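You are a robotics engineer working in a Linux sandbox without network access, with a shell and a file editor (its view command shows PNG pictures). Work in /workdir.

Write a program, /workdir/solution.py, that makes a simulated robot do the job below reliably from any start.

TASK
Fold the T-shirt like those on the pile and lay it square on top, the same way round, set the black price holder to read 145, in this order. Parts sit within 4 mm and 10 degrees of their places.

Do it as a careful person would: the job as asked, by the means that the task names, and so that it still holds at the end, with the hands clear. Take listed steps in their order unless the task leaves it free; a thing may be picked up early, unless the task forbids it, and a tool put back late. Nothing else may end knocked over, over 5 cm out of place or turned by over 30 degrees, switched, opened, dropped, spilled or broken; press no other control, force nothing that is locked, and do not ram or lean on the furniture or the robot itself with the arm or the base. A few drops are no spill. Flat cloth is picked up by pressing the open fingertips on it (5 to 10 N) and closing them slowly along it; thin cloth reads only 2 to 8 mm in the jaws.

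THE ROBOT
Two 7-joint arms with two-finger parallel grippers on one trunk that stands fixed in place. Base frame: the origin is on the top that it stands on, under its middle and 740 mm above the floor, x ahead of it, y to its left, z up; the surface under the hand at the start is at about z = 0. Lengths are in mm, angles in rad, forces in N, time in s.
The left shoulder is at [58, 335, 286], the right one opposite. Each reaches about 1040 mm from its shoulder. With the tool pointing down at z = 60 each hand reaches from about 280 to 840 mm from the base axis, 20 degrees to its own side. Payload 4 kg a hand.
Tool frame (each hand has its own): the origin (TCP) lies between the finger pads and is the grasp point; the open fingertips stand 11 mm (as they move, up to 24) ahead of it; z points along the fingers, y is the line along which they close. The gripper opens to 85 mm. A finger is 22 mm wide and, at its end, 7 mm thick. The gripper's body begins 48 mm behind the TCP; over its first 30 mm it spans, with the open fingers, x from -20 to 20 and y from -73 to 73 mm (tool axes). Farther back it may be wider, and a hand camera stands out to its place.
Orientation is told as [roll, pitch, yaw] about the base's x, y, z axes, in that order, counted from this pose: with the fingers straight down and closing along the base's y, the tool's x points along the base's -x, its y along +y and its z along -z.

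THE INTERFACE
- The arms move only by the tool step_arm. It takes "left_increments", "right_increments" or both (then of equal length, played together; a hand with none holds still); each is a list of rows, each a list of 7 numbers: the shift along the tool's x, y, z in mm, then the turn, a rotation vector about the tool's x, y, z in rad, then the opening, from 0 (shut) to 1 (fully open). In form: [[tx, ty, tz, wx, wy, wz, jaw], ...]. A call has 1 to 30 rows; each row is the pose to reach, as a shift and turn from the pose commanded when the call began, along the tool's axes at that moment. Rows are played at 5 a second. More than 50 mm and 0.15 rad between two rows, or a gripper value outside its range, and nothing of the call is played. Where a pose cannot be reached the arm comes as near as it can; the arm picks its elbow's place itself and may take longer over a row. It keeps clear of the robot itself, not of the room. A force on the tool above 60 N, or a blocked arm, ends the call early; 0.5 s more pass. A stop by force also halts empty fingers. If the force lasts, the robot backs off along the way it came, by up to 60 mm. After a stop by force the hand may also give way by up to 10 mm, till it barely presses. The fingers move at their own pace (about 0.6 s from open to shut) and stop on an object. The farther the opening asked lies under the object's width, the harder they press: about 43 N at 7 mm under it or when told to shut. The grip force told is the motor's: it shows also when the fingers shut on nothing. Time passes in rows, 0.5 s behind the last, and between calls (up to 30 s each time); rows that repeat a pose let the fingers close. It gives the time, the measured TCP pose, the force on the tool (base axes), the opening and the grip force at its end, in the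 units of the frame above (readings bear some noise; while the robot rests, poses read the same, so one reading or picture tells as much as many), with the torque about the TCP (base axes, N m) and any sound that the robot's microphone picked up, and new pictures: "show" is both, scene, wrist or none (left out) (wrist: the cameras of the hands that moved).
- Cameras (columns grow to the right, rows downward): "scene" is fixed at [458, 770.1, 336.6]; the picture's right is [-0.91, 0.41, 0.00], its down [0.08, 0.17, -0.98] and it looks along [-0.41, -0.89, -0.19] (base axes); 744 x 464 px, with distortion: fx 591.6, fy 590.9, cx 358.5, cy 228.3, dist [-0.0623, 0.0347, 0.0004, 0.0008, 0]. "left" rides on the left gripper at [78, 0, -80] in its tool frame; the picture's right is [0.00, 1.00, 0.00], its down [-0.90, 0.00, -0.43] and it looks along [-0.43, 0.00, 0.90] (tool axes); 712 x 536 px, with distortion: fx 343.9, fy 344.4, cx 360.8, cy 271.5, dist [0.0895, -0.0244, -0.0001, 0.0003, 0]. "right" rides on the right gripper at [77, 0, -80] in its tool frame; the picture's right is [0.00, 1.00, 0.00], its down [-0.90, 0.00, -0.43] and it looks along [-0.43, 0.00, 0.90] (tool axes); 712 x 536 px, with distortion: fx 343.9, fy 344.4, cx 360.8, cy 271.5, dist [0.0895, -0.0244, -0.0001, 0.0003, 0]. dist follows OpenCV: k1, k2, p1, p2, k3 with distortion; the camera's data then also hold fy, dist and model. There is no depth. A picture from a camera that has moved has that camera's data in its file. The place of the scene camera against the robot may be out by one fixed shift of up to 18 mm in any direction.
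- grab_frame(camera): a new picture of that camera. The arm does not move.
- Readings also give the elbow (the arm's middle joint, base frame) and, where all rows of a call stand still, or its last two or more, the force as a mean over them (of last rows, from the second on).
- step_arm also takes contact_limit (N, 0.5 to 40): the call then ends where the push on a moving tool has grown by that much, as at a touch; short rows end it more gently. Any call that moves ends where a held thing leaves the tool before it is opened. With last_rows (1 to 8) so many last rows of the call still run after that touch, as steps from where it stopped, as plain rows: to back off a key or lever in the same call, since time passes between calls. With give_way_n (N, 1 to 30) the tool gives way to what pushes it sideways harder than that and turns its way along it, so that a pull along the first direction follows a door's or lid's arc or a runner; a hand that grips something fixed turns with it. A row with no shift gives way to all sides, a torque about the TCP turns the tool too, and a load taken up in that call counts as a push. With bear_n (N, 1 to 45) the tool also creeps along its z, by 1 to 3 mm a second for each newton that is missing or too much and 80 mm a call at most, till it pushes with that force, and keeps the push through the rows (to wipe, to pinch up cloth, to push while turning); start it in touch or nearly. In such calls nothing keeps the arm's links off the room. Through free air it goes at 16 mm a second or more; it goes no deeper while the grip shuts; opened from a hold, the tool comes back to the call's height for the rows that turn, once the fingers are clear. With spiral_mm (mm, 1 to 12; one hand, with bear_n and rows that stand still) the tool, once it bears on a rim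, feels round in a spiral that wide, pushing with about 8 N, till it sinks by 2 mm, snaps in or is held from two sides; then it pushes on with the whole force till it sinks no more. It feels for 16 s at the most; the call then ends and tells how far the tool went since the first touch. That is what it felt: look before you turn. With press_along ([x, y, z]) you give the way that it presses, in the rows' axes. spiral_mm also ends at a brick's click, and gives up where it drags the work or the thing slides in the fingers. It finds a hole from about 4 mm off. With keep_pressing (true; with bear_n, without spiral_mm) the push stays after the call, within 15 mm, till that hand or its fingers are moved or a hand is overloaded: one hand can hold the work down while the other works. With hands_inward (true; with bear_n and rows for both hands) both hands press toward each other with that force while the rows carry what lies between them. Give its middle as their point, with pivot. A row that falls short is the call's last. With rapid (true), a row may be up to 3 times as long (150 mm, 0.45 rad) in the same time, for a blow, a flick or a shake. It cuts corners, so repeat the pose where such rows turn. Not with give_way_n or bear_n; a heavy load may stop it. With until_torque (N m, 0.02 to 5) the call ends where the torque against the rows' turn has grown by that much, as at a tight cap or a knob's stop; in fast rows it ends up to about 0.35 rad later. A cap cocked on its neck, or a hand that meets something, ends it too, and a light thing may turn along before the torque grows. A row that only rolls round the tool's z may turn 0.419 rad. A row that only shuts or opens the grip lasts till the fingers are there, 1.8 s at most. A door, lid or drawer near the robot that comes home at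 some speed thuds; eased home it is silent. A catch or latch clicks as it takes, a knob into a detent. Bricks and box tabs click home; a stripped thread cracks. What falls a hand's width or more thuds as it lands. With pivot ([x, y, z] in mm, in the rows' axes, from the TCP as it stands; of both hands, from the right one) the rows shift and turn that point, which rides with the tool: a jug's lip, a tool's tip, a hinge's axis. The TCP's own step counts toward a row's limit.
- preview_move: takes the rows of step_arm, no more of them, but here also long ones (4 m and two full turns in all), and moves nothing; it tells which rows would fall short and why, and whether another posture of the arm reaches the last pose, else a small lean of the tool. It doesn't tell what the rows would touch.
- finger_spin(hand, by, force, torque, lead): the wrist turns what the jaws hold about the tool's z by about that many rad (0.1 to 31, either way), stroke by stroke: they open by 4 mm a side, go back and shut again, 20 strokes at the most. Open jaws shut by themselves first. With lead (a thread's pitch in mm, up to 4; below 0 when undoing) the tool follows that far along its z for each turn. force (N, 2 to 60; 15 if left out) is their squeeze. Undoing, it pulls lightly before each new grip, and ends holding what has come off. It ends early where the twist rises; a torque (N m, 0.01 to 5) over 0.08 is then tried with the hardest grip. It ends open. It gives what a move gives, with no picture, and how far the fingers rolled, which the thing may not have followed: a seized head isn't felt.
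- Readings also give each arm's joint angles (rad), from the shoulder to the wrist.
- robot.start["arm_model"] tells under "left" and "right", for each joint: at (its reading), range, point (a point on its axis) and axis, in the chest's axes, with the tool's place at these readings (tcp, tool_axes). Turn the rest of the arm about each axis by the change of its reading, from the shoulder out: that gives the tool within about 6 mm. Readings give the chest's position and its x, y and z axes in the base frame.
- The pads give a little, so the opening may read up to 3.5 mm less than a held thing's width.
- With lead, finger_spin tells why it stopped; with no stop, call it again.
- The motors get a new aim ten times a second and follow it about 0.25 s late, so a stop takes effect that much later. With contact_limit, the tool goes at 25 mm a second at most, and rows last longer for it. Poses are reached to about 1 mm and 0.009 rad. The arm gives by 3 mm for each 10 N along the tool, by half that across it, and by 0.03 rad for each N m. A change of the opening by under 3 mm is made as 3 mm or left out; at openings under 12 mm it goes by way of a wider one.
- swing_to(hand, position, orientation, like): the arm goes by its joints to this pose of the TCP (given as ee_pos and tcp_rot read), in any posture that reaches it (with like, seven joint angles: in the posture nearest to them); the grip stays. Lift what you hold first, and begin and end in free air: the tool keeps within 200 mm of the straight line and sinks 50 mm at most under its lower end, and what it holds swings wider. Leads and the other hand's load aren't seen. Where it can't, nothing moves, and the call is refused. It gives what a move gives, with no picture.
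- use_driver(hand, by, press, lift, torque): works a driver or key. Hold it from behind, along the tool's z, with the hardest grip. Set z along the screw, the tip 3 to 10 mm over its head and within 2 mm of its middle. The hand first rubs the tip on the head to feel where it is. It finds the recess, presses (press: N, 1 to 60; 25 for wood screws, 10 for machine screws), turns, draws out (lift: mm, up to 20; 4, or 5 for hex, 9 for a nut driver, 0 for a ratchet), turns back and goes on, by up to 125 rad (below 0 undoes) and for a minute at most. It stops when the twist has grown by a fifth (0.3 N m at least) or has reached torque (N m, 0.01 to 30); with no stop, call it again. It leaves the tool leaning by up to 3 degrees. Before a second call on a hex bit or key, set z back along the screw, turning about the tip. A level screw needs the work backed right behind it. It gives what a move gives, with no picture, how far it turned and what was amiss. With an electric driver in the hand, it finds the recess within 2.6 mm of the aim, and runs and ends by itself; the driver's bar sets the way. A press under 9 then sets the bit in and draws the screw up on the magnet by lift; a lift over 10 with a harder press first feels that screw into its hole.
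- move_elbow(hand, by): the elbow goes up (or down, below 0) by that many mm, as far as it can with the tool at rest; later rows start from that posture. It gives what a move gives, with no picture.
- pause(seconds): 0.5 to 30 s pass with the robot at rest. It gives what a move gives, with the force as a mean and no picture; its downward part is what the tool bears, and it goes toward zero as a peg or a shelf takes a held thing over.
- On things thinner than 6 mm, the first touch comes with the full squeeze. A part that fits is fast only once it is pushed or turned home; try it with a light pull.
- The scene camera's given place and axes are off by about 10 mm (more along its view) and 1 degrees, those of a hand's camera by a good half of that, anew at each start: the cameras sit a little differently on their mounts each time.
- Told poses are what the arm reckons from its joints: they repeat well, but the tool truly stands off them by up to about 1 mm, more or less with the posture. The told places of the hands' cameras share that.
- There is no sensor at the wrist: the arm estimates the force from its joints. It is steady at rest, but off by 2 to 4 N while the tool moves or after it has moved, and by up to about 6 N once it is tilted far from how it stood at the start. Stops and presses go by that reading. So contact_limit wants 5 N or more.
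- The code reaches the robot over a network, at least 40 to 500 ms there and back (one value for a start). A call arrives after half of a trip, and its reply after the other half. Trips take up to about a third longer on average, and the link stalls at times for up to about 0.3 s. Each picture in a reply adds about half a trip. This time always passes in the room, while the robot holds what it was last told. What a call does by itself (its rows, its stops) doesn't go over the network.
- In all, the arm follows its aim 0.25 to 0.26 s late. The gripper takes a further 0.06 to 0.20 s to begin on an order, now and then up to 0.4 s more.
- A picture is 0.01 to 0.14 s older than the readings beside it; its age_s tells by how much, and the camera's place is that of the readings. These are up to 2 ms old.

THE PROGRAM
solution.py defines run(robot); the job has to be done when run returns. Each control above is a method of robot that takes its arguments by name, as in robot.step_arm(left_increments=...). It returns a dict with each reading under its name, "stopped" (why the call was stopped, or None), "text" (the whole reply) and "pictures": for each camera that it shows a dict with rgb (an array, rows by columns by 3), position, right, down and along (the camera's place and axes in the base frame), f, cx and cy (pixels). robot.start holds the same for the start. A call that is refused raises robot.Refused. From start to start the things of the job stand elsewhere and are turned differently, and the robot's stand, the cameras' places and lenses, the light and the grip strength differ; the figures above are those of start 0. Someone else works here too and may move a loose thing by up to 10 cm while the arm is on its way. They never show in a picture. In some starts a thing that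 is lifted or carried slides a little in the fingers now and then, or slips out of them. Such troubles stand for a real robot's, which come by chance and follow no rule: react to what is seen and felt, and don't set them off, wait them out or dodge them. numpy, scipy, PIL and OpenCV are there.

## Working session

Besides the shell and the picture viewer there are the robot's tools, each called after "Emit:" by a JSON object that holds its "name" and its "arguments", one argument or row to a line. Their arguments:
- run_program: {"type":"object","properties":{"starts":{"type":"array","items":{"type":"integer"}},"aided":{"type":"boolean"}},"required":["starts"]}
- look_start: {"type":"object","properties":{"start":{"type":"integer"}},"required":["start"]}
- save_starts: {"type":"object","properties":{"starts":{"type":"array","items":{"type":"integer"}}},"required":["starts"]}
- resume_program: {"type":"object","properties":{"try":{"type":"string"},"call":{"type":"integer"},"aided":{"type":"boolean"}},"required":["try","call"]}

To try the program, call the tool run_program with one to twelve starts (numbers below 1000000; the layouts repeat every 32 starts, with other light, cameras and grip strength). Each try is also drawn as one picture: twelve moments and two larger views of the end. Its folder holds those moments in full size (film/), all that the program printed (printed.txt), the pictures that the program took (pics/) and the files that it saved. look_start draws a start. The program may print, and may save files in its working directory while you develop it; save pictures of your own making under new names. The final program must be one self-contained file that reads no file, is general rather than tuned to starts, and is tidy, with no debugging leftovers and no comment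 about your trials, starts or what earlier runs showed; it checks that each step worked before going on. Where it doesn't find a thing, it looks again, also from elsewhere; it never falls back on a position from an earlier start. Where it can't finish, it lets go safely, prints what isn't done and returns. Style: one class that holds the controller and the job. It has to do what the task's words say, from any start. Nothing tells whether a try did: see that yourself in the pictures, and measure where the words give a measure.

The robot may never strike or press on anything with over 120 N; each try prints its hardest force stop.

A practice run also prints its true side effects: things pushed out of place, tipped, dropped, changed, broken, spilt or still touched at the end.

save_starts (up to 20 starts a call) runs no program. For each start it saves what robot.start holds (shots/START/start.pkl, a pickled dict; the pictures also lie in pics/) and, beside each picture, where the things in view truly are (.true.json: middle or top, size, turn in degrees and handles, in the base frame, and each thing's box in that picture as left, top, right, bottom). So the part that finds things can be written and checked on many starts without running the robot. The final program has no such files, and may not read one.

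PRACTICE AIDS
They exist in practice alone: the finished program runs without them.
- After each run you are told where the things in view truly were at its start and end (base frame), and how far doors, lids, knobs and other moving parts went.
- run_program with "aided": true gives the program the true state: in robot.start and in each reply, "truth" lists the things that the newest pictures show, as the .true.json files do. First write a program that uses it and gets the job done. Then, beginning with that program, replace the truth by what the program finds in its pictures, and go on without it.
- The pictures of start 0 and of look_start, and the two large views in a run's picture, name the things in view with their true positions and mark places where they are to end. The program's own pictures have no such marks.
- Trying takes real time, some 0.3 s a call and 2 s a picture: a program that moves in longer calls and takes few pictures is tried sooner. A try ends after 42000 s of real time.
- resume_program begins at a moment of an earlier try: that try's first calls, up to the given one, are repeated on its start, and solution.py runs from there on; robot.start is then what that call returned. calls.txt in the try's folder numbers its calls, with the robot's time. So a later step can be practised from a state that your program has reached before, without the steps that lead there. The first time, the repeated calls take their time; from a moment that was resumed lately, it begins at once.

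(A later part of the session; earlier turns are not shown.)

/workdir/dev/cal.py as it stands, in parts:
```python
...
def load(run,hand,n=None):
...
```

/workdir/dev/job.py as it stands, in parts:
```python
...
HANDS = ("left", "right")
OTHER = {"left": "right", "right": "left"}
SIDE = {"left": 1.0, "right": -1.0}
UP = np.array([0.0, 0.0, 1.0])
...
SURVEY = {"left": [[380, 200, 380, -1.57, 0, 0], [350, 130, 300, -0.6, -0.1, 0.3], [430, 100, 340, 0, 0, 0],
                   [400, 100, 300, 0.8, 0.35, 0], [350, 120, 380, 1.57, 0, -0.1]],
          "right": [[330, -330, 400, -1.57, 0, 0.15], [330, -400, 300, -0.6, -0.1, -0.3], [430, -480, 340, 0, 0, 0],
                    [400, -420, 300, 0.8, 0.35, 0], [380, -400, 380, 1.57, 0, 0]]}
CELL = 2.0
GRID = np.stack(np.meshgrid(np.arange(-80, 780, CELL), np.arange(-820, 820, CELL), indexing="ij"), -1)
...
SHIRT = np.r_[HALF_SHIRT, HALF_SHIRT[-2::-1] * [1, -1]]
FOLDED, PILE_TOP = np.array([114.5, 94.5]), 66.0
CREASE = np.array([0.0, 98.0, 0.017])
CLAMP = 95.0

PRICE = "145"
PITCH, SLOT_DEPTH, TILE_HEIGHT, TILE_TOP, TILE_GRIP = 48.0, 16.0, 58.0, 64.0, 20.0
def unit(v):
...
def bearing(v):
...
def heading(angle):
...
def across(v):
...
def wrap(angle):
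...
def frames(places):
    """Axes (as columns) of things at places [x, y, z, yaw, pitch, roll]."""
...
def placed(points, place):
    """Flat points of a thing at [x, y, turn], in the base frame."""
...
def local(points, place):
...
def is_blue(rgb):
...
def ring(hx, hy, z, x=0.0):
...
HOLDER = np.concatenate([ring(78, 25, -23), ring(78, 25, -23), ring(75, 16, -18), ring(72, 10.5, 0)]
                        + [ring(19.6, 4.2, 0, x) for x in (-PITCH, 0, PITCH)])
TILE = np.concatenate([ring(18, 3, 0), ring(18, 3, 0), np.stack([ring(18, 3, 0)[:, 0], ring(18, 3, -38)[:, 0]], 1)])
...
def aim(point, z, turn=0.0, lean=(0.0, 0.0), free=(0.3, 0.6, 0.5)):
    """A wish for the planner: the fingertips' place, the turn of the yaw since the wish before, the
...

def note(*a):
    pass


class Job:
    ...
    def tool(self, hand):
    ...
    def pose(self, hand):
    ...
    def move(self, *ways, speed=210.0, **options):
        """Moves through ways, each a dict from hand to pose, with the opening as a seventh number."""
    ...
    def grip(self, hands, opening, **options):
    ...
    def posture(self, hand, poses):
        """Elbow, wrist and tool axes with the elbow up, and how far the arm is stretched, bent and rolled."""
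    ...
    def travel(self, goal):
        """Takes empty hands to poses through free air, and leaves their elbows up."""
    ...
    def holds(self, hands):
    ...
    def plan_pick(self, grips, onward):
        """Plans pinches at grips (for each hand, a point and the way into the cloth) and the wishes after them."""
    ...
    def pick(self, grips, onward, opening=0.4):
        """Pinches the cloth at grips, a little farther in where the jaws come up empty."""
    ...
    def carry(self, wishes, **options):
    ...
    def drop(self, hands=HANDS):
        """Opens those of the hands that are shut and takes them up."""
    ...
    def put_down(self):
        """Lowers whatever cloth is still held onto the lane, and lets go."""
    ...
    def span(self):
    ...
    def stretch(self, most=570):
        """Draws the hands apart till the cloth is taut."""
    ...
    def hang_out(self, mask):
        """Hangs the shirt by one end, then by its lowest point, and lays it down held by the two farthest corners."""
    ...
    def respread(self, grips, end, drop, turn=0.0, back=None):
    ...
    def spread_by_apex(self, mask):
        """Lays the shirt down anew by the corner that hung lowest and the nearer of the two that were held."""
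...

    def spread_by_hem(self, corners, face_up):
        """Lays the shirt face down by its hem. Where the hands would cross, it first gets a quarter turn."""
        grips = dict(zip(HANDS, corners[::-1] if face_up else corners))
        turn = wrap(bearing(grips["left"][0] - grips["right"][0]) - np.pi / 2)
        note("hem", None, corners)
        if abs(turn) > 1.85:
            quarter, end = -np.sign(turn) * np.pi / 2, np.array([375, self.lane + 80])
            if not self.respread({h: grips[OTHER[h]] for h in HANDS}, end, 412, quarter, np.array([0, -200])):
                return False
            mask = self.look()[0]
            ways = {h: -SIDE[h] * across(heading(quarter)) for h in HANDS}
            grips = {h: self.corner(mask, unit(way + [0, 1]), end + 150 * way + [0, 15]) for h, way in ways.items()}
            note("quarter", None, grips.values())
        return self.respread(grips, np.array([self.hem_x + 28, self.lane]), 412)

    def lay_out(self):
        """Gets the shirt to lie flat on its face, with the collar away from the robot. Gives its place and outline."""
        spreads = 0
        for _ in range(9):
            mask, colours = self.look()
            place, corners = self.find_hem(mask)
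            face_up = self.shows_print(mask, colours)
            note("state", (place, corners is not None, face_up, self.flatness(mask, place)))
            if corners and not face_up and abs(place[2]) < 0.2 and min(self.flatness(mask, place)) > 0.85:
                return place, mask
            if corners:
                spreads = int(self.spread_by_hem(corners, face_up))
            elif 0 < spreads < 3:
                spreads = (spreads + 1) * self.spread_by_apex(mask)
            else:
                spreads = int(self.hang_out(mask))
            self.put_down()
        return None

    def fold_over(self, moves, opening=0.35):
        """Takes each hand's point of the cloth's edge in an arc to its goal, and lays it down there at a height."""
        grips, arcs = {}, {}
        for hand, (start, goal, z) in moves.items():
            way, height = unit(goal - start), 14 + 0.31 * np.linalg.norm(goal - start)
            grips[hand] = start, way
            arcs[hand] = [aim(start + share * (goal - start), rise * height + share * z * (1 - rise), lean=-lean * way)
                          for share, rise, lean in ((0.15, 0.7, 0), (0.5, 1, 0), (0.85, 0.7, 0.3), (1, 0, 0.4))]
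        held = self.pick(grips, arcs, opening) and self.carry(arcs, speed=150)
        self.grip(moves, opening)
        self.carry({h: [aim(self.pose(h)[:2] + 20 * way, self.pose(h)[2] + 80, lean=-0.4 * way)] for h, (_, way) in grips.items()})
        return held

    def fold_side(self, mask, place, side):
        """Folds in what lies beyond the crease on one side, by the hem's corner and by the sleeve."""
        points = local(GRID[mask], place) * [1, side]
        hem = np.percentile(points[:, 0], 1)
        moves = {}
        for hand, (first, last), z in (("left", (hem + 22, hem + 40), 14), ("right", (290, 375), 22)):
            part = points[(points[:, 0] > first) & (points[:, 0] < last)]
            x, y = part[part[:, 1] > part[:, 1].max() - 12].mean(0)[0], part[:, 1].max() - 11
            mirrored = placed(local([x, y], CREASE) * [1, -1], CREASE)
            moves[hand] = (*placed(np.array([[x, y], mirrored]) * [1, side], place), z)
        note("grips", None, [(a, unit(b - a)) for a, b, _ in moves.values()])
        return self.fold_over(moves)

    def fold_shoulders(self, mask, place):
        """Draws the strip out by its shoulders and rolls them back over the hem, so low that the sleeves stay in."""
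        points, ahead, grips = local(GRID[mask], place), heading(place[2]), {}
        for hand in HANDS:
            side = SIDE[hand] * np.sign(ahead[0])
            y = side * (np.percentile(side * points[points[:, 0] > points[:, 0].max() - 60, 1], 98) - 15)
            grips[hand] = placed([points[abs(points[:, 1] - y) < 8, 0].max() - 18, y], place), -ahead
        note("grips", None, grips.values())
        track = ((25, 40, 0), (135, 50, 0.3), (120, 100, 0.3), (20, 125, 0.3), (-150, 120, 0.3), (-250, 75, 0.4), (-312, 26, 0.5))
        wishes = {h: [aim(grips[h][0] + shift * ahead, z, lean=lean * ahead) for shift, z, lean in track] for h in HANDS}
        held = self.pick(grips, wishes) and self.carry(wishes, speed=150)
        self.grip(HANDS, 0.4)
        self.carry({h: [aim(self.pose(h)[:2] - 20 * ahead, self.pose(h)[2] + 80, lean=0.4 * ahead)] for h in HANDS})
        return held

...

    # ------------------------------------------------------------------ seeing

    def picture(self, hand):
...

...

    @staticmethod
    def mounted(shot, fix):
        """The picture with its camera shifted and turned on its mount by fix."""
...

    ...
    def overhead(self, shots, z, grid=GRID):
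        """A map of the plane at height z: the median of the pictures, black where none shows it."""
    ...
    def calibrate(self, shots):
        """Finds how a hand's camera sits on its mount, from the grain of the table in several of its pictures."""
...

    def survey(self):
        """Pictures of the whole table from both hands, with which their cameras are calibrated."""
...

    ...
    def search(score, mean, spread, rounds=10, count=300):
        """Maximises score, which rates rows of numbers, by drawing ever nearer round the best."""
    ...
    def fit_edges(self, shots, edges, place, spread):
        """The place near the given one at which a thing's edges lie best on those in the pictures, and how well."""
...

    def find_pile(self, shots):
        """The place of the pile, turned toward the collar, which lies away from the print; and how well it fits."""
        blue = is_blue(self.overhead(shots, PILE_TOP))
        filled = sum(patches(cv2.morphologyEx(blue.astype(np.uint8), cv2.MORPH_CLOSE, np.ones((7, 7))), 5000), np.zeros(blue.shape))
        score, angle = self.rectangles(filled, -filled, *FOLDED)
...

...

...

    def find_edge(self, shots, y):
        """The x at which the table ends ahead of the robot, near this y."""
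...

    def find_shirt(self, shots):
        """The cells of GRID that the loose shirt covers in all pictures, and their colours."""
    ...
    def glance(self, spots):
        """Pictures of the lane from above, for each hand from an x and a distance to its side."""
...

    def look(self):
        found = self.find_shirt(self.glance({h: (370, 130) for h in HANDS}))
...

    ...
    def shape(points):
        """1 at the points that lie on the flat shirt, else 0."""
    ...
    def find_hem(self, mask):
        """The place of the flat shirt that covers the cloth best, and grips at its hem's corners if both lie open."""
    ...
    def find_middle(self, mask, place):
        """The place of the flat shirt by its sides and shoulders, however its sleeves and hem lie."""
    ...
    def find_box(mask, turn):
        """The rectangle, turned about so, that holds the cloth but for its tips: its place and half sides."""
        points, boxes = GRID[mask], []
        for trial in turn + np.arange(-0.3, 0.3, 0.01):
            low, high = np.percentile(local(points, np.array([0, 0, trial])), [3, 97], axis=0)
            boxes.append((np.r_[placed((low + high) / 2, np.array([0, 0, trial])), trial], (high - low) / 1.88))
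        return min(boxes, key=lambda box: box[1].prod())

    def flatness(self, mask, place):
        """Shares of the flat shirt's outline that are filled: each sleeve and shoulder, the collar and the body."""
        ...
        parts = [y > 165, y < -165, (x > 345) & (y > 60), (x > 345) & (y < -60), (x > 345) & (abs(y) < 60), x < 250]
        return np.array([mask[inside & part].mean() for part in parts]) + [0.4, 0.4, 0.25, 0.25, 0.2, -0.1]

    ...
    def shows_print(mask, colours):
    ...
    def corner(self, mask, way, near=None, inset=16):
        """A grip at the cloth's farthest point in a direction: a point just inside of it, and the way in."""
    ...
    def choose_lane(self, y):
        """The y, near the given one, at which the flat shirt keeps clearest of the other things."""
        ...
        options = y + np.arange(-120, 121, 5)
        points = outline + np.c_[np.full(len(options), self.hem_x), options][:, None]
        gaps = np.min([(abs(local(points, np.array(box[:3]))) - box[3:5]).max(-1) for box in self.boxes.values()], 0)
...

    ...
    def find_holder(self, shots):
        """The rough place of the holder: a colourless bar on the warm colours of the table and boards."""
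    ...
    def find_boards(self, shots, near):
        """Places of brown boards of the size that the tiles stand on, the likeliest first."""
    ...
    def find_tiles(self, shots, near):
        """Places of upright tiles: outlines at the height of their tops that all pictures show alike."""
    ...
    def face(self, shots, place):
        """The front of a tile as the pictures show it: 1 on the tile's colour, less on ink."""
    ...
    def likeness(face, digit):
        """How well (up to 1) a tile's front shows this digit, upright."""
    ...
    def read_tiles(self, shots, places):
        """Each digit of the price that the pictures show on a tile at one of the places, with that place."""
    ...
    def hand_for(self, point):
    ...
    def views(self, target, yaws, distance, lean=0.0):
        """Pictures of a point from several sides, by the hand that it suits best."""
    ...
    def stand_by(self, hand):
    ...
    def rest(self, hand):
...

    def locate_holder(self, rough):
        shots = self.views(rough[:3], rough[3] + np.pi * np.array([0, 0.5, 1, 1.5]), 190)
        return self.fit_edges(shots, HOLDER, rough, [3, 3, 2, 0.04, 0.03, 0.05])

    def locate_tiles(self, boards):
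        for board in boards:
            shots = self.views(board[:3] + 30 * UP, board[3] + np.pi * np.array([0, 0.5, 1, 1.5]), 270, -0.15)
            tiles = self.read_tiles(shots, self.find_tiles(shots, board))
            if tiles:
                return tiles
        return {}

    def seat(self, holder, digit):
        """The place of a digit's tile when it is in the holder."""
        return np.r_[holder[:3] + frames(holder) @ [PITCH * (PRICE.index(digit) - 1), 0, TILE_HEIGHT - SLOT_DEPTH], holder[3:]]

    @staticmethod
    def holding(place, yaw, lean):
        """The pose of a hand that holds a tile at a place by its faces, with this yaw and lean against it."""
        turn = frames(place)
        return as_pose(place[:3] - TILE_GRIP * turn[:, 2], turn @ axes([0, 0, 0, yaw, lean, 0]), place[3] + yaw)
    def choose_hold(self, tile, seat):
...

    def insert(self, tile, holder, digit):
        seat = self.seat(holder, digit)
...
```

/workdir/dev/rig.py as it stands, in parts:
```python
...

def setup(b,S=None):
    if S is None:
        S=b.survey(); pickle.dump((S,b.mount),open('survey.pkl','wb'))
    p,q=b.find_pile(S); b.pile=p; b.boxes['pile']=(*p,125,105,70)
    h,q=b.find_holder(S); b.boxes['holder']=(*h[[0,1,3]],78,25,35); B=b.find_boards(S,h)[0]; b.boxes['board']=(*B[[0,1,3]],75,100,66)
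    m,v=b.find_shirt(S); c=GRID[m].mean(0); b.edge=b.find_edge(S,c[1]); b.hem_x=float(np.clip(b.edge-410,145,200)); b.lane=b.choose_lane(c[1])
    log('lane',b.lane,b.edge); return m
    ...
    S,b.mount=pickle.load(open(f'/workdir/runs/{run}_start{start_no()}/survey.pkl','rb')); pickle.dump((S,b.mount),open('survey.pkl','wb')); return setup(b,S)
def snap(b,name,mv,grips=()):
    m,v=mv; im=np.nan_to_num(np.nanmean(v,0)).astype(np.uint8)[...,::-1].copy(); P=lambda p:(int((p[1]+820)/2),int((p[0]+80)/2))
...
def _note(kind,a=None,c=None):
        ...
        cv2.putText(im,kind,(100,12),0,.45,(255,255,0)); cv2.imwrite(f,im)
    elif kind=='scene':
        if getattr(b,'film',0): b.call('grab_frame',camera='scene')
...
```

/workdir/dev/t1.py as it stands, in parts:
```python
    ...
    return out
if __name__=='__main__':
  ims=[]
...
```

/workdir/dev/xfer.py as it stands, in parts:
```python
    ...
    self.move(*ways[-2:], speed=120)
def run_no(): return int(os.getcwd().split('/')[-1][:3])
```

View /workdir/view/b.jpg

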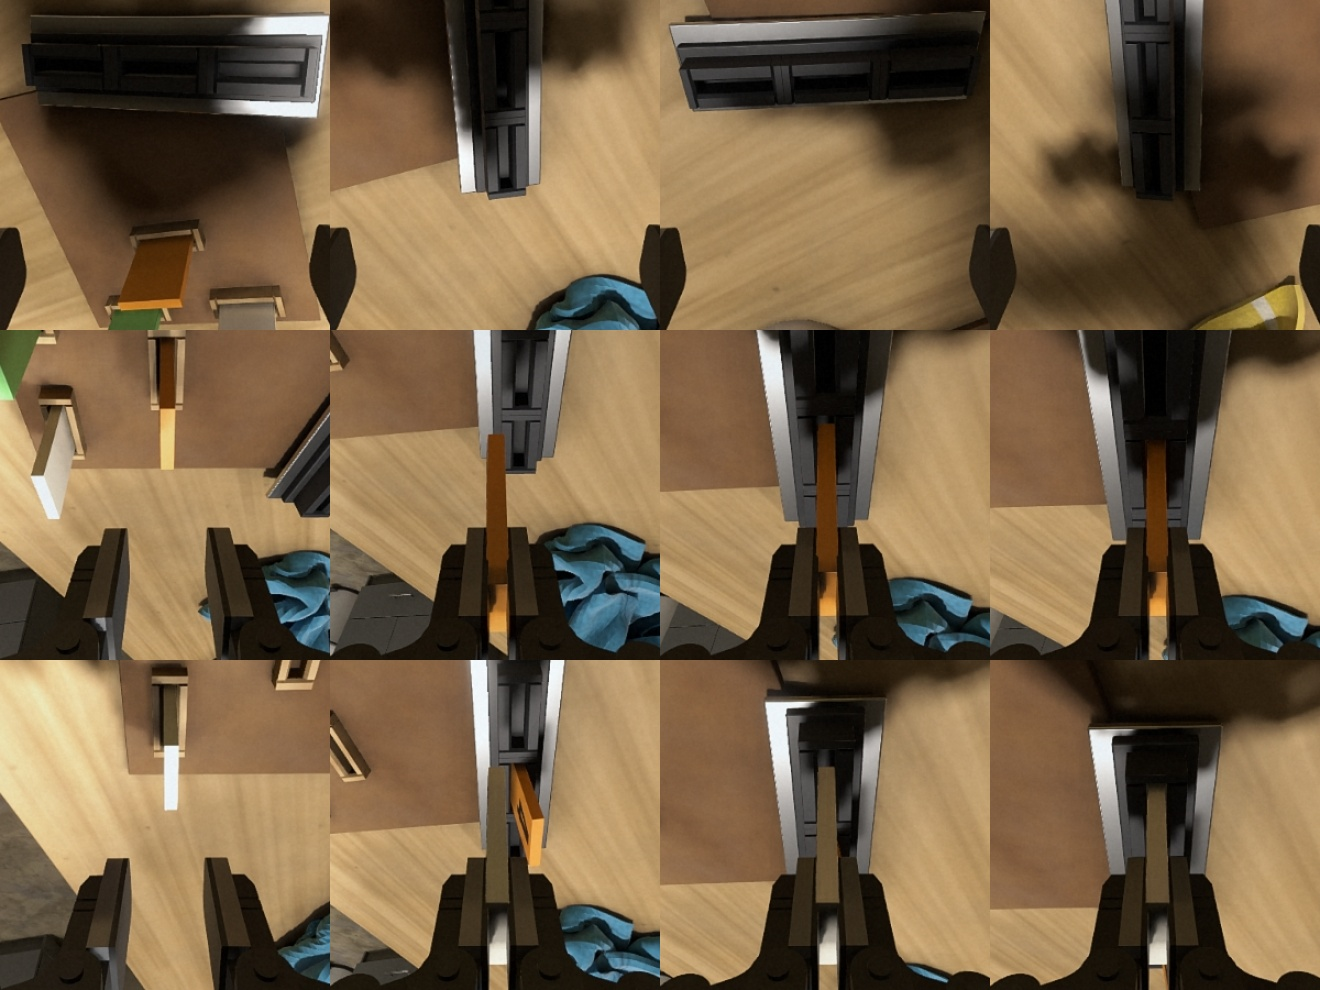

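```bash
cd /workdir && cp dev/job.py dev/job_c5.py && python3 - <<'E'
import re
s=open('dev/job.py').read()
def cut(a,b,new):
    global s
    i=s.index(a); j=s.index(b,i) if b else len(s); s=s[:i]+new+s[j:]
def rep(a,b):
    global s
    assert s.count(a)==1,(a,s.count(a)); s=s.replace(a,b)
rep('''CREASE = np.array([0.0, 98.0, 0.017])
CLAMP = 95.0
''','''# The side creases' distance from the middle, and how far from the cross fold the packet is held.
CREASE, CLAMP = 98.0, 68.0
''')
cut('    def spread_by_hem(','    def fold_over(','''    def spread_by_hem(self, corners, face_up):
        """Lays the shirt face down by its hem. Where the hands would cross, it first gets a quarter turn."""
        grips = dict(zip(HANDS, corners[::-1] if face_up == (self.ahead > 0) else corners))
        turn = wrap(bearing(grips["left"][0] - grips["right"][0]) - np.pi / 2)
        note("hem", None, corners)
        if abs(turn) > 1.85:
            quarter, end = -np.sign(turn) * np.pi / 2, np.array([375, self.lane + 80])
            if not self.respread({h: grips[OTHER[h]] for h in HANDS}, end, 412, quarter, np.array([0, -200])):
                return False
            mask = self.look()[0]
            ways = {h: -SIDE[h] * across(heading(quarter)) for h in HANDS}
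            grips = {h: self.corner(mask, unit(way + [0, 1]), end + 150 * way + [0, 15]) for h, way in ways.items()}
            note("quarter", None, grips.values())
        end = np.array([self.hem_x + 28 * self.ahead, self.lane])
        return self.respread(grips, end, 412, back=np.array([(650 if self.ahead > 0 else 260) - end[0], 0]))

    def lay_out(self):
        """Gets the shirt to lie flat on its face, turned against the pile. Gives its place and outline."""
        spreads = 0
        for _ in range(10):
            mask, colours = self.look()
            if not mask.any():
                mask, colours = self.find_shirt(self.survey(40))
            if not mask.any():
                return None
            place, corners = self.find_hem(mask)
            face_up = self.shows_print(mask, colours)
            if corners and not face_up and self.ahead * np.cos(place[2]) > 0.95:
                place = self.find_middle(mask, place)
                note("flat", (place, self.flatness(mask, place)))
                if min(self.flatness(mask, place) - FLAT) > 0 and self.ahead * np.cos(place[2]) > 0.978:
                    return place, mask
            if corners:
                spreads = int(self.spread_by_hem(corners, face_up))
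            elif 0 < spreads < 3:
                spreads = (spreads + 1) * self.spread_by_apex(mask)
            else:
                spreads = int(self.hang_out(mask))
            self.put_down()
        return None

''')
cut('    def fold_over(','    # ------------------------------------------------------------------ seeing\n','''    def fold_over(self, moves, opening=0.35):
        """Takes points of the cloth's edge, one a hand, in arcs to their goals and lays them down there at a height."""
        grips, arcs = [], []
        for start, goal, z in moves:
            way, height = unit(goal - start), 14 + 0.31 * np.linalg.norm(goal - start)
            grips.append((start, way))
            arcs.append([aim(start + share * (goal - start), rise * height + share * z * (1 - rise), lean=-lean * way)
                         for share, rise, lean in ((0.15, 0.7, 0), (0.5, 1, 0), (0.85, 0.7, 0.3), (1, 0, 0.4))])
        if len(moves) == 1:
            self.stand_by(OTHER[self.hand_for(moves[0][0])])
            hands = [self.hand_for(moves[0][0])]
        else:
            hands = min(HANDS, HANDS[::-1], key=lambda order: self.plan_pick(dict(zip(order, grips)), dict(zip(order, arcs)))[0])
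        grips, arcs = dict(zip(hands, grips)), dict(zip(hands, arcs))
        note("grips", None, grips.values())
        if self.pick(grips, arcs, opening):
            self.carry(arcs, speed=150)
            self.grip(hands, opening)
            self.carry({h: [aim(self.pose(h)[:2] + 20 * way, self.pose(h)[2] + 80, lean=-0.4 * way)] for h, (_, way) in grips.items()})
        self.drop()

    @staticmethod
    def overhangs(mask, place, side):
        """Moves that fold in the hem's corner and the sleeve on one side, as far as they lie beyond the crease."""
        points = local(GRID[mask], place) * [1, side]
        hem = np.percentile(points[:, 0], 1)
        moves = []
        for first, last, z in ((hem + 22, hem + 40, 14), (290, 375, 22)):
            part = points[(points[:, 0] > first) & (points[:, 0] < last)]
            if len(part) and part[:, 1].max() > CREASE + 20:
                x, y = part[part[:, 1] > part[:, 1].max() - 12, 0].mean(), part[:, 1].max() - 11
                moves.append((*placed(np.array([[x, y], [x, 2 * CREASE - y]]) * [1, side], place), z))
        return moves

    def fold_sides(self, place, mask):
        """Folds the flat shirt to a strip. Gives the strip's place and outline, if it is even."""
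        for _ in range(5):
            moves = max((self.overhangs(mask, place, side) for side in (1, -1)), key=len)
            if moves:
                self.fold_over(moves)
                mask = self.look()[0]
        strip, half, fill, excess = self.find_box(mask, place[2])
        note("strip", (strip, half, fill, excess), strip)
        return (strip, mask) if half[0] > 178 and 72 < half[1] < 104 and excess < 26 else None

    def fold_shoulders(self, place, mask):
        """Draws the strip out by its shoulders and rolls them back over the hem, so low that the sleeves stay in.

        Gives the packet's place and half sides, if it is neat.
        """
        points, ahead, grips = local(GRID[mask], place), heading(place[2]), {}
        for hand in HANDS:
            side = SIDE[hand] * self.ahead
            y = side * (np.percentile(side * points[points[:, 0] > points[:, 0].max() - 60, 1], 98) - 15)
            grips[hand] = placed([points[abs(points[:, 1] - y) < 8, 0].max() - 18, y], place), -ahead
        note("grips", None, grips.values())
        track = ((25, 40, 0), (135, 50, 0.3), (120, 100, 0.3), (20, 125, 0.3), (-160, 120, 0.3), (-275, 75, 0.4), (-340, 26, 0.5))
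        wishes = {h: [aim(grips[h][0] + shift * ahead, z, lean=lean * ahead) for shift, z, lean in track] for h in HANDS}
        if self.pick(grips, wishes):
            self.carry(wishes, speed=150)
            self.grip(HANDS, 0.4)
            self.carry({h: [aim(self.pose(h)[:2] - 20 * ahead, self.pose(h)[2] + 80, lean=0.4 * ahead)] for h in HANDS})
        self.drop()
        mask, colours = self.look(self.hem_x + 185 * self.ahead)
        packet, half, fill, excess = self.find_box(mask, place[2] + np.pi)
        note("packet", (packet, half, fill, excess, self.shows_print(mask, colours)), packet)
        return (packet, half) if abs(half - FOLDED).max() < 20 and excess < 26 and self.shows_print(mask, colours) else None

    def scoops(self, packet, half, depth):
        """The way on which both hands take the packet by its sides near the fold and lay it on the pile, collar first."""
        here = np.r_[placed([CLAMP - half[0], 0], packet), packet[2]]
        there = np.r_[placed([CLAMP - half[0], 0], self.pile), packet[2] + wrap(self.pile[2] - packet[2])]
        stations = [(here, *station) for station in ((0, -52, 80), (0, -52, 10), (0, 0, 10), (0, 0, 60), (20, 0, PILE_TOP + 190))]
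        stations += [(there, ahead, reach, PILE_TOP + z) for ahead, reach, z in
                     ((135, 0, 190), (125, 0, 150), (65, 0, 105), (20, 0, 60), (0, 0, 24), (0, -55, 30), (0, -55, 130))]
        ways = {}
        for hand in HANDS:
            side, options = -SIDE[hand] * self.ahead, []
            for toe, tilt, camera in itertools.product(np.arange(-0.8, 0.81, 0.1), (0.55, 0.7, 0.85), (0, np.pi)):
                inward = side * (toe - np.pi / 2)
                yaw = inward + side * np.pi / 2 + camera
                way = np.array([np.r_[placed([ahead, side * (half[1] - depth)] + reach * heading(inward), place), z, place[2] + yaw, tilt * heading(inward - yaw)]
                                for place, ahead, reach, z in stations])
                way[:, 3] -= 2 * np.pi * np.round(self.posture(hand, way)[5].mean() / (2 * np.pi))
                strain = self.strain({hand: way, OTHER[hand]: np.broadcast_to(self.rest(OTHER[hand]), way.shape)}).max()
                options.append((strain + 25 * toe ** 2 - 40 * tilt + 2 * abs(self.posture(hand, way)[5]).max(), way, (strain, toe, tilt, camera)))
            ways[hand] = min(options, key=lambda option: option[0])[1]
            note("scoop", (hand, np.round(min(options, key=lambda option: option[0])[2], 2)))
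        return [dict(zip(HANDS, way)) for way in zip(*ways.values())]

    def transfer(self, packet, half):
        """Scoops the packet up with all its layers, draws it taut and lays it on the pile."""
        self.locate_pile()
        above, beside, under, lifted, *laying, down, out, clear = self.scoops(packet, half, 27)
        self.travel({h: np.r_[above[h], 0.6] for h in HANDS})
        self.move({h: beside[h] + [0, 0, 28, 0, 0, 0] for h in HANDS})
        for hand in HANDS:
            self.move({hand: beside[hand]}, speed=25, contact_limit=5)
        level = {h: self.pose(h)[2] for h in HANDS}
        for deeper in (0, 0.25):
            thin = [h for h in HANDS if self.jaw[h] or self.now[h + "_finger_gap"] < 5]
            if thin:
                self.grip(thin, 0.6)
                self.move({h: np.r_[(under[h] + deeper * (under[h] - beside[h]))[:2], level[h], under[h][3:]] for h in thin}, speed=60)
                self.grip(thin, 0.0)
                note("gaps", [self.now[h + "_finger_gap"] for h in HANDS])
        if not self.holds(HANDS):
            return False
        self.move({h: np.r_[self.pose(h)[:2], lifted[h][2:]] for h in HANDS}, speed=150)
        self.stretch(self.span() + 44)
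        wider = (self.span() - np.linalg.norm(lifted["left"][:2] - lifted["right"][:2])) / 2 - 3
        note("wider", wider)
        for way in (*laying, down, out, clear):
            apart = unit(way["left"][:2] - way["right"][:2])
            for hand in HANDS:
                way[hand][:2] += SIDE[hand] * wider * apart
        if not self.move(*laying[:2], speed=150) or not self.holds(HANDS):
            return False
        note("scene")
        self.move(*laying[2:], down, speed=120)
        self.grip(HANDS, 0.4)
        self.move(out, clear, speed=120)
        return True

    def fold_shirt(self):
        """Lays the shirt out, folds it and stacks it; begins anew where a step comes out badly."""
        for _ in range(4):
            flat = self.lay_out()
            if not flat:
                return False
            strip = self.fold_sides(*flat)
            packet = strip and self.fold_shoulders(*strip)
            if packet and self.transfer(*packet):
                return True
            self.put_down()
        return False

''')
rep('''FOLDED, PILE_TOP = np.array([114.5, 94.5]), 66.0
''','''FOLDED, PILE_TOP = np.array([114.5, 94.5]), 66.0
# The least shares of the sleeves, shoulders, collar and body that have to lie in place before folding.
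FLAT = np.array([0.1, 0.1, 0.5, 0.5, 0.9, 0.86])
''')
rep(''' for part in parts]) + [0.4, 0.4, 0.25, 0.25, 0.2, -0.1]''',''' for part in parts])''')
cut('    def survey(','    @staticmethod\n    def search(','''    def survey(self, shift=0.0):
        """Pictures of the whole table from both hands, with which their cameras are calibrated."""
        shots = {h: [] for h in HANDS}
        self.mount = {h: np.zeros(6) for h in HANDS}
        for poses in zip(*SURVEY.values()):
            self.travel({h: np.r_[pose[0] + shift, pose[1], pose[2] + shift, pose[3:], 1.0] for h, pose in zip(SURVEY, poses)})
            for hand in HANDS:
                shots[hand].append(self.picture(hand))
        self.mount = {h: self.calibrate(shots[h]) for h in HANDS}
        return [self.mounted(shot, self.mount[h]) for h in HANDS for shot in shots[h]]

''')
rep('''    def find_pile(self, shots):
        """The place of the pile, turned toward the collar, which lies away from the print; and how well it fits."""
        blue = is_blue(self.overhead(shots, PILE_TOP))
''','''    def find_pile(self, shots, where=True):
        """The place of the pile, turned toward the collar, which lies away from the print; and how well it fits."""
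        blue = is_blue(self.overhead(shots, PILE_TOP)) & where
''')
rep('''    def find_edge(self, shots, y):''','''    def locate_pile(self):
        """Looks at the pile from close by, and notes where it lies now."""
        shots = self.views(np.r_[self.pile[:2], PILE_TOP], self.pile[2] + np.pi * np.array([0.5, 1, 1.5]), 330, -0.25)
        pile, fit = self.find_pile(shots, np.linalg.norm(GRID - self.pile[:2], axis=-1) < 250) if shots else (None, 0)
        note("pile", (self.pile, pile, fit, len(shots)))
        if fit > 0.8:
            self.pile = np.r_[pile[:2], self.pile[2] + wrap(2 * (pile[2] - self.pile[2])) / 2]
            self.boxes["pile"] = (*self.pile, *(FOLDED + 10), PILE_TOP + 4)

    def find_edge(self, shots, y):''')
cut('    def look(self):','    @staticmethod\n    def shape(','''    def look(self, x=None):
        found = self.find_shirt(self.glance({h: (x or self.hem_x + 225 * self.ahead, 130) for h in HANDS}))
        note("look", found)
        return found

''')
rep('''        """The rectangle, turned about so, that holds the cloth but for its tips: its place and half sides."""
        points, boxes = GRID[mask], []
''','''        """The rectangle, turned about so, that holds the cloth but for its tips.

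        Gives its place and half sides, the share of it that is filled, and how far the tips stick out.
        """
        points, boxes = GRID[mask] if mask.any() else GRID[0, :1], []
''')
rep('''        return min(boxes, key=lambda box: box[1].prod())
''','''        place, half = min(boxes, key=lambda box: box[1].prod())
        out = (abs(local(points, place)) - half).max(-1)
        return place, half, (out < 0).sum() * CELL ** 2 / (4 * half.prod() + 1), out.max()
''')
rep('''        points = outline + np.c_[''','''        points = outline * [self.ahead, 1] + np.c_[''')
cut('    def locate_holder(','    def seat(','''    def locate_holder(self, rough):
        """The holder's place, how well it fits, and the pictures of it."""
        shots = self.views(rough[:3], rough[3] + np.pi * np.array([0, 0.5, 1, 1.5]), 190)
        return (*self.fit_edges(shots, HOLDER, rough, [3, 3, 2, 0.04, 0.03, 0.05]), shots) if shots else (rough, 0.0, [])

    def locate_tiles(self, boards, digits):
        """The places of these digits' tiles on the first board that has any."""
        for board in boards:
            shots = self.views(board[:3] + 30 * UP, board[3] + np.pi * np.array([0, 0.5, 1, 1.5]), 270, -0.15)
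            places = self.find_tiles(shots, board) if shots else []
            tiles = self.read_tiles(shots, places)
            if tiles and not set(digits) <= set(tiles):
                front = frames(next(iter(tiles.values())))[:, 1]
                shots += self.views(board[:3] + 30 * UP - 70 * front, [bearing(-front)], 250, -0.25)
                tiles = self.read_tiles(shots, places)
            if set(digits) & set(tiles):
                return {digit: tiles[digit] for digit in digits if digit in tiles}
        return {}

''')
cut('    def insert(',None,'''    def seated(self, shots, holder):
        """The digits that the pictures show in their seats."""
        return [digit for digit in PRICE if max((self.likeness(self.face(shots, self.seat(holder, digit)), d), d) for d in PRICE) > (0.55,)
                and max(PRICE, key=lambda d: self.likeness(self.face(shots, self.seat(holder, digit)), d)) == digit]

    def in_place(self, hand, edges, place):
        """Whether a new picture shows a thing where it is thought to be."""
        found, fit = self.fit_edges([self.picture(hand)], edges, place, [4, 4, 0.01, 0.04, 0.001, 0.001])
        note("inplace", (len(edges), found - place, fit))
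        return np.linalg.norm(found[:2] - place[:2]) < 5 and fit > 0.2

    def insert(self, tile, holder, digit):
        """Takes a tile from its place and sets it into its seat."""
        tile = np.r_[tile[:3], holder[3] + wrap(tile[3] - holder[3]), tile[4:]]
        seat = self.seat(holder, digit)
        hand, yaw, lean = self.choose_hold(tile, seat)
        take, put = self.holding(tile, yaw, lean), self.holding(seat, yaw, lean)
        up, out = np.r_[UP, 0, 0, 0], np.r_[frames(seat)[:, 2], 0, 0, 0]
        self.travel({hand: np.r_[take + 70 * up, 0.3]})
        self.in_place(hand, TILE, tile)
        self.move({hand: take + 30 * up})
        self.move({hand: take}, speed=25, contact_limit=8)
        self.grip([hand], 0.0)
        note("tile", hand)
        self.move({hand: take + 20 * up}, speed=50)
        self.move({hand: take + 80 * up}, {hand: put + 75 * up})
        self.in_place(hand, HOLDER, holder)
        note("tile", hand)
        self.move({hand: put + (SLOT_DEPTH + 8) * out})
        self.move({hand: put + (SLOT_DEPTH + 4) * out})
        self.picture(hand)
        note("tile", hand)
        self.move({hand: put - 3 * out}, speed=20, contact_limit=6)
        note("short", (digit, (self.pose(hand) - put)[:3] @ frames(seat)))
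        self.grip([hand], 0.25)
        self.move({hand: put + 70 * out})
        return True

    def set_price(self):
        """Puts the tiles into the holder, and looks anew till it reads the price."""
        for attempt in range(4):
            shots = self.survey(20 * (attempt // 2))
            holder, fit, close = self.locate_holder(self.find_holder(shots)[0])
            ways = [holder, np.r_[holder[:3], holder[3] + np.pi, -holder[4:]]]
            done = max((self.seated(close, way) for way in ways), key=len)
            note("holder", (holder, fit, done))
            if len(done) == len(PRICE):
                return True
            tiles = self.locate_tiles(self.find_boards(shots, holder), [digit for digit in PRICE if digit not in done])
            note("tiles", tiles)
            holder = max(ways, key=lambda way: (len(self.seated(close, way)), sum(np.cos(tile[3] - way[3]) for tile in tiles.values())))
            for digit in sorted(tiles, key=lambda d: np.linalg.norm(tiles[d][:2] - holder[:2])):
                if not self.insert(tiles[digit], holder, digit):
                    break
        return False

    # ------------------------------------------------------------------ the job

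    def map_table(self, shots):
        """Notes the things to keep clear of, and chooses the lane in which the shirt is folded."""
        self.pile, fit = self.find_pile(shots)
        self.boxes["pile"] = (*self.pile, *(FOLDED + 10), PILE_TOP + 4)
        holder = self.find_holder(shots)[0]
        self.boxes["holder"] = (*holder[[0, 1, 3]], 78, 25, 35)
        self.boxes["board"] = (*self.find_boards(shots, holder)[0][[0, 1, 3]], 75, 100, TILE_TOP + 2)
        mask = self.find_shirt(shots)[0]
        if fit < 0.75 or not mask.any():
            return False
        y = GRID[mask][:, 1].mean()
        self.ahead, self.edge = -np.sign(np.cos(self.pile[2])), self.find_edge(shots, y)
        self.hem_x = np.clip(self.edge - 410, 145, 200) if self.ahead > 0 else min(self.edge - 25, 720)
        self.lane = self.choose_lane(y)
        note("map", (self.pile, fit, self.edge, self.lane))
        return True

    def run(self):
        if not any(self.map_table(self.survey(shift)) for shift in (0, 50)):
            print("Not done: the shirt or its pile was not found, so nothing was folded and the price is not set.")
        elif not self.fold_shirt():
            print("Not done: the shirt does not lie folded on the pile, and the price is not set.")
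        elif not self.set_price():
            print("Not done: the holder does not read", PRICE)
        self.put_down()
        self.travel({h: np.r_[self.rest(h), 1.0] for h in HANDS})


def run(robot):
    Job(robot).run()
''')
rep("def note(*a):","def note(*a):")
open('dev/job.py','w').write(s)

r=open('dev/rig.py').read()
i=r.index('def setup('); j=r.index('def snap(')
r=r[:i]+'''def setup(b,S=None):
    if S is None: S=b.survey()
    pickle.dump((S,b.mount),open('survey.pkl','wb')); return b.map_table(S)
def resume_setup(b,run):
    S,b.mount=pickle.load(open(f'/workdir/runs/{run}_start{start_no()}/survey.pkl','rb')); return setup(b,S)
'''+r[j:]
r=r.replace("""    elif kind=='scene':""","""    elif kind in('strip','packet'):
        log(kind.upper(),a); f=f's{b.snaps:02d}.png'; im=cv2.imread(f); q=placed(ring(*a[1],0)[:,0,:2],c); cv2.polylines(im,[np.c_[(q[:,1]+820)/2-125,(q[:,0]+80)/2-50].astype(np.int32)],True,(0,255,0)); cv2.imwrite(f,im)
    elif kind=='tile':
        tcp,T=b.tool(a); L=[t for t in b.now.get('truth') or getattr(b,'truth',[]) if t['name']=='number tile']
        if L: t=min(L,key=lambda t:np.linalg.norm(t['centre']-tcp)); log('INHAND',((t['centre']-tcp)@T).round(1),t['yaw'],t['tilt'],b.now[a+'_finger_gap'])
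    elif kind=='scene':""")
r+="def run_no(): return int(os.getcwd().split('/')[-1][:3])\n"
open('dev/rig.py','w').write(r)
E
cat > dev/t8.py <<'E'
from rig import *
import glob
for d in sorted(glob.glob('/workdir/runs/03[03]_start*')):
    s=int(d.split('start')[-1]); S,m=pickle.load(open(d+'/survey.pkl','rb'))[:2] if isinstance(pickle.load(open(d+'/survey.pkl','rb')),tuple) else (pickle.load(open(d+'/survey.pkl','rb')),0)
    class R: pass
    r=R(); r.start=pickle.load(open(f'/workdir/shots/{s}/start.pkl','rb')); b=Job(r)
    job.note=lambda k,a=None,c=None: print(s,k,a)
    t=time.time(); b.map_table(S); print(b.find_holder(S)[1],time.time()-t)
    pickle.dump({k:getattr(b,k) for k in('pile','boxes','ahead','edge','hem_x','lane')},open(f'/workdir/dev/map{s}.pkl','wb'))
E
cd dev && python3 t8.py
```

```text
1 map (array([329.25,  84.84,   2.55]), np.float32(0.87560993), np.float64(558.0), np.float64(-238.9625402399766))
1.8991587 6.758143901824951
13 map (array([330.97, 105.08,  -3.11]), np.float32(0.8725782), np.float64(558.0), np.float64(-225.08468919482686))
1.9606838 6.5370049476623535
19 map (array([395.96,  59.87,  -2.99]), np.float32(0.8795369), np.float64(560.0), np.float64(-273.6200408997955))
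1.9352851 6.432447671890259
21 map (array([ 130.59, -542.03,   -0.17]), np.float32(0.89943534), np.float64(746.0), np.float64(-182.41153846153847))
1.9869757 6.62076473236084
24 map (array([317.92,  90.96,   3.08]), np.float32(0.87117803), np.float64(560.0), np.float64(-226.54752909173342))
1.8871748 6.67460298538208
3 map (array([ 148.95, -537.92,   -0.35]), np.float32(0.8669863), np.float64(746.0), np.float64(-173.7164351851852))
1.9806738 6.201563358306885
13 map (array([331.94, 105.33,   3.1 ]), np.float32(0.87517816), np.float64(558.0), np.float64(-229.92032204330928))
1.9613392 5.914915323257446
19 map (array([395.96,  59.87,  -2.99]), np.float32(0.8776429), np.float64(560.0), np.float64(-273.7347832033921))
1.9292868 6.098417520523071
2 map (array([287.16,  86.95,  -2.72]), np.float32(0.8717802), np.float64(556.0), np.float64(-222.5080978088282))
1.9546103 6.134023904800415
24 map (array([317.92,  90.96,   3.08]), np.float32(0.8718685), np.float64(560.0), np.float64(-226.4367050272562))
1.8818529 6.906287670135498
4 map (array([299.76,  65.94,   2.93]), np.float32(0.8752576), np.float64(560.0), np.float64(-250.21093419754826))
1.854501 6.970693349838257
5 map (array([375.  ,  83.06,   2.69]), np.float32(0.89077276), np.float64(558.0), np.float64(-247.7694791520427))
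1.9762402 7.090031385421753
7 map (array([357.37,  96.21,  -2.92]), np.float32(0.8704737), np.float64(560.0), np.float64(-244.31448412698413))
1.7226342 7.089430570602417
9 map (array([385.51,  66.53,  -2.8 ]), np.float32(0.86005956), np.float64(558.0), np.float64(-254.31442241968557))
1.6835431 6.334098815917969
```

```bash
cd /workdir/dev && cat > dry.py <<'E'
from rig import *
class Dry(Job):
    def __init__(s,n):
        class R: pass
        r=R(); r.start=pickle.load(open(f'/workdir/shots/{n}/start.pkl','rb')); Job.__init__(s,r)
        s.__dict__.update(pickle.load(open(f'/workdir/dev/map{n}.pkl','rb'))); s.P={h:s.rest(h) for h in HANDS}; s.now=dict(s.now); s.worst=[]
    def pose(s,h): return s.P[h][:6].copy()
    def move(s,*ways,**k):
        for w in ways:
            for h,p in w.items():
                s.P[h]=np.array(p[:6],float)
                if len(p)>6: s.jaw[h]=p[6]; s.now[h+'_finger_gap']=7
            s.worst.append(int(s.strain(s.P).max()))
        return True
    def travel(s,g): s.move(g)
    def stretch(s,most=570): return True
    def locate_pile(s): pass
    def pinch(s,way,o): s.move({h:np.r_[p,0] for h,p in way.items()})
    def look(s,x=None): return s.mask,np.ones((2,)+GRID.shape[:2]+(3,))
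    def rep(s,n): print('  ',n,s.worst); s.worst=[]; s.P={h:s.rest(h) for h in HANDS}; s.jaw={h:1 for h in HANDS}
if __name__=='__main__':
  for n in map(int,sys.argv[1:]):
    b=Dry(n); job.note=lambda k,a=None,c=None: k=='scoop' and print('    ',a); print(n,b.pile,b.lane,b.hem_x)
    pl=np.array([b.hem_x,b.lane,0 if b.ahead>0 else np.pi]); L=local(GRID,pl); b.mask=m=b.shape(L)>0
    b.spread_by_hem(b.find_hem(m)[1],False); b.rep('hem')
    for side in(1,-1): b.fold_over(b.overhangs(m,pl,side)); b.rep('side')
    m=m&(abs(L[...,1])<86); b.fold_shoulders(pl,m); b.rep('sh')
    b.transfer(np.r_[placed([170,0],pl),pl[2]+np.pi],np.array([114,88])); b.rep('xfer')
E
time python3 dry.py 1 2 4 9 19 3 21
```

```text
1 [329.25  84.84   2.55] -238.9625402399766 148.0
   hem [0, 4, 0, 0, 0, 0, 0, 0, 0, 0, 0, 0, 0, 0]
   side [0, 0, 0, 0, 0, 0, 0, 0]
   side [0, 0, 0, 0, 0, 0, 0, 0]
   sh [0, 0, 0, 0, 0, 0, 0, 0, 0, 0, 0]
     ('left', array([6.62, 0.5 , 0.85, 3.14]))
     ('right', array([2.18, 0.5 , 0.7 , 3.14]))
   xfer [0, 0, 6, 6, 6, 2, 2, 0, 0, 0, 0, 0, 0, 5, 5, 0, 0]
2 [287.16  86.95  -2.72] -222.5080978088282 146.0
   hem [0, 2, 0, 0, 0, 0, 0, 0, 0, 0, 0, 0, 0, 0]
   side [0, 0, 0, 0, 0, 0, 0, 0]
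   side [0, 0, 0, 0, 0, 0, 0, 0]
   sh [0, 0, 0, 0, 0, 0, 0, 0, 0, 0, 0]
     ('left', array([2.18, 0.7 , 0.7 , 3.14]))
     ('right', array([ 5.79, -0.  ,  0.85,  3.14]))
   xfer [0, 0, 0, 2, 2, 2, 2, 0, 0, 0, 0, 0, 0, 5, 5, 0, 0]
4 [299.76  65.94   2.93] -250.21093419754826 150.0
   hem [0, 0, 0, 0, 0, 0, 0, 0, 0, 0, 0, 0, 0, 0]
   side [0, 0, 0, 0, 0, 0, 0, 0]
   side [0, 0, 0, 0, 0, 0, 0, 0]
   sh [0, 0, 0, 0, 0, 0, 0, 0, 0, 0, 0]
     ('left', array([5.79, 0.6 , 0.85, 3.14]))
     ('right', array([2.18, 0.2 , 0.7 , 3.14]))
   xfer [0, 0, 2, 2, 2, 2, 2, 0, 0, 0, 0, 0, 0, 5, 5, 0, 0]
9 [385.51  66.53  -2.8 ] -254.31442241968557 148.0
   hem [0, 0, 0, 0, 0, 0, 0, 0, 0, 0, 0, 0, 0, 0]
   side [0, 1, 0, 0, 0, 0, 0, 0]
   side [0, 6, 0, 0, 0, 0, 0, 0]
   sh [0, 0, 0, 0, 0, 0, 0, 0, 0, 0, 0]
     ('left', array([5.79, 0.5 , 0.85, 3.14]))
     ('right', array([5.79, 0.5 , 0.85, 3.14]))
   xfer [0, 1, 4, 4, 4, 2, 2, 0, 0, 0, 0, 0, 0, 5, 5, 0, 0]
19 [395.96  59.87  -2.99] -273.7347832033921 150.0
   hem [0, 5, 0, 0, 0, 0, 0, 0, 0, 0, 0, 0, 0, 0]
   side [0, 3, 0, 0, 0, 0, 0, 0]
   side [0, 0, 0, 0, 0, 0, 0, 0]
   sh [0, 0, 0, 0, 0, 0, 0, 0, 0, 0, 0]
     ('left', array([2.18, 0.3 , 0.7 , 3.14]))
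     ('right', array([2.18, 0.7 , 0.7 , 3.14]))
   xfer [0, 0, 0, 0, 0, 0, 0, 0, 0, 0, 0, 0, 0, 2, 2, 0, 0]
3 [ 148.95 -537.92   -0.35] -173.7164351851852 720
   hem [0, 0, 0, 0, 0, 0, 0, 0, 0, 0, 0, 0, 0, 0]
   side [0, 0, 0, 0, 0, 0, 0, 0]
   side [0, 0, 0, 0, 2, 0, 0, 0]
   sh [0, 0, 0, 0, 0, 0, 0, 0, 0, 0, 0]
     ('left', array([15.45,  0.1 ,  0.85,  0.  ]))
     ('right', array([ 5.79, -0.  ,  0.85,  0.  ]))
   xfer [0, 0, 2, 2, 2, 2, 2, 0, 0, 0, 0, 0, 0, 15, 15, 6, 14]
21 [ 130.59 -542.03   -0.17] -182.41153846153847 720
   hem [0, 0, 0, 0, 0, 0, 0, 0, 0, 0, 0, 0, 0, 0]
   side [0, 0, 0, 0, 0, 0, 0, 0]
   side [0, 0, 0, 0, 0, 0, 0, 2]
   sh [0, 0, 0, 0, 0, 0, 0, 0, 0, 0, 0]
     ('left', array([ 8.32, -0.4 ,  0.85,  0.  ]))
     ('right', array([ 5.79, -0.  ,  0.85,  0.  ]))
   xfer [0, 0, 2, 2, 2, 2, 2, 0, 0, 1, 0, 0, 0, 5, 5, 0, 0]
real	1m6.167s
user	1m50.616s
sys	0m1.118s
```

```bash
cd /workdir && cat > dev/exp.py <<'E'
from rig import *
def run(robot):
    b=Dev(robot); b.boxes['pile']=(2000,0,0,1,1,1)
    log('RESULT',b.set_price())
E
```

```text
(no output)
```

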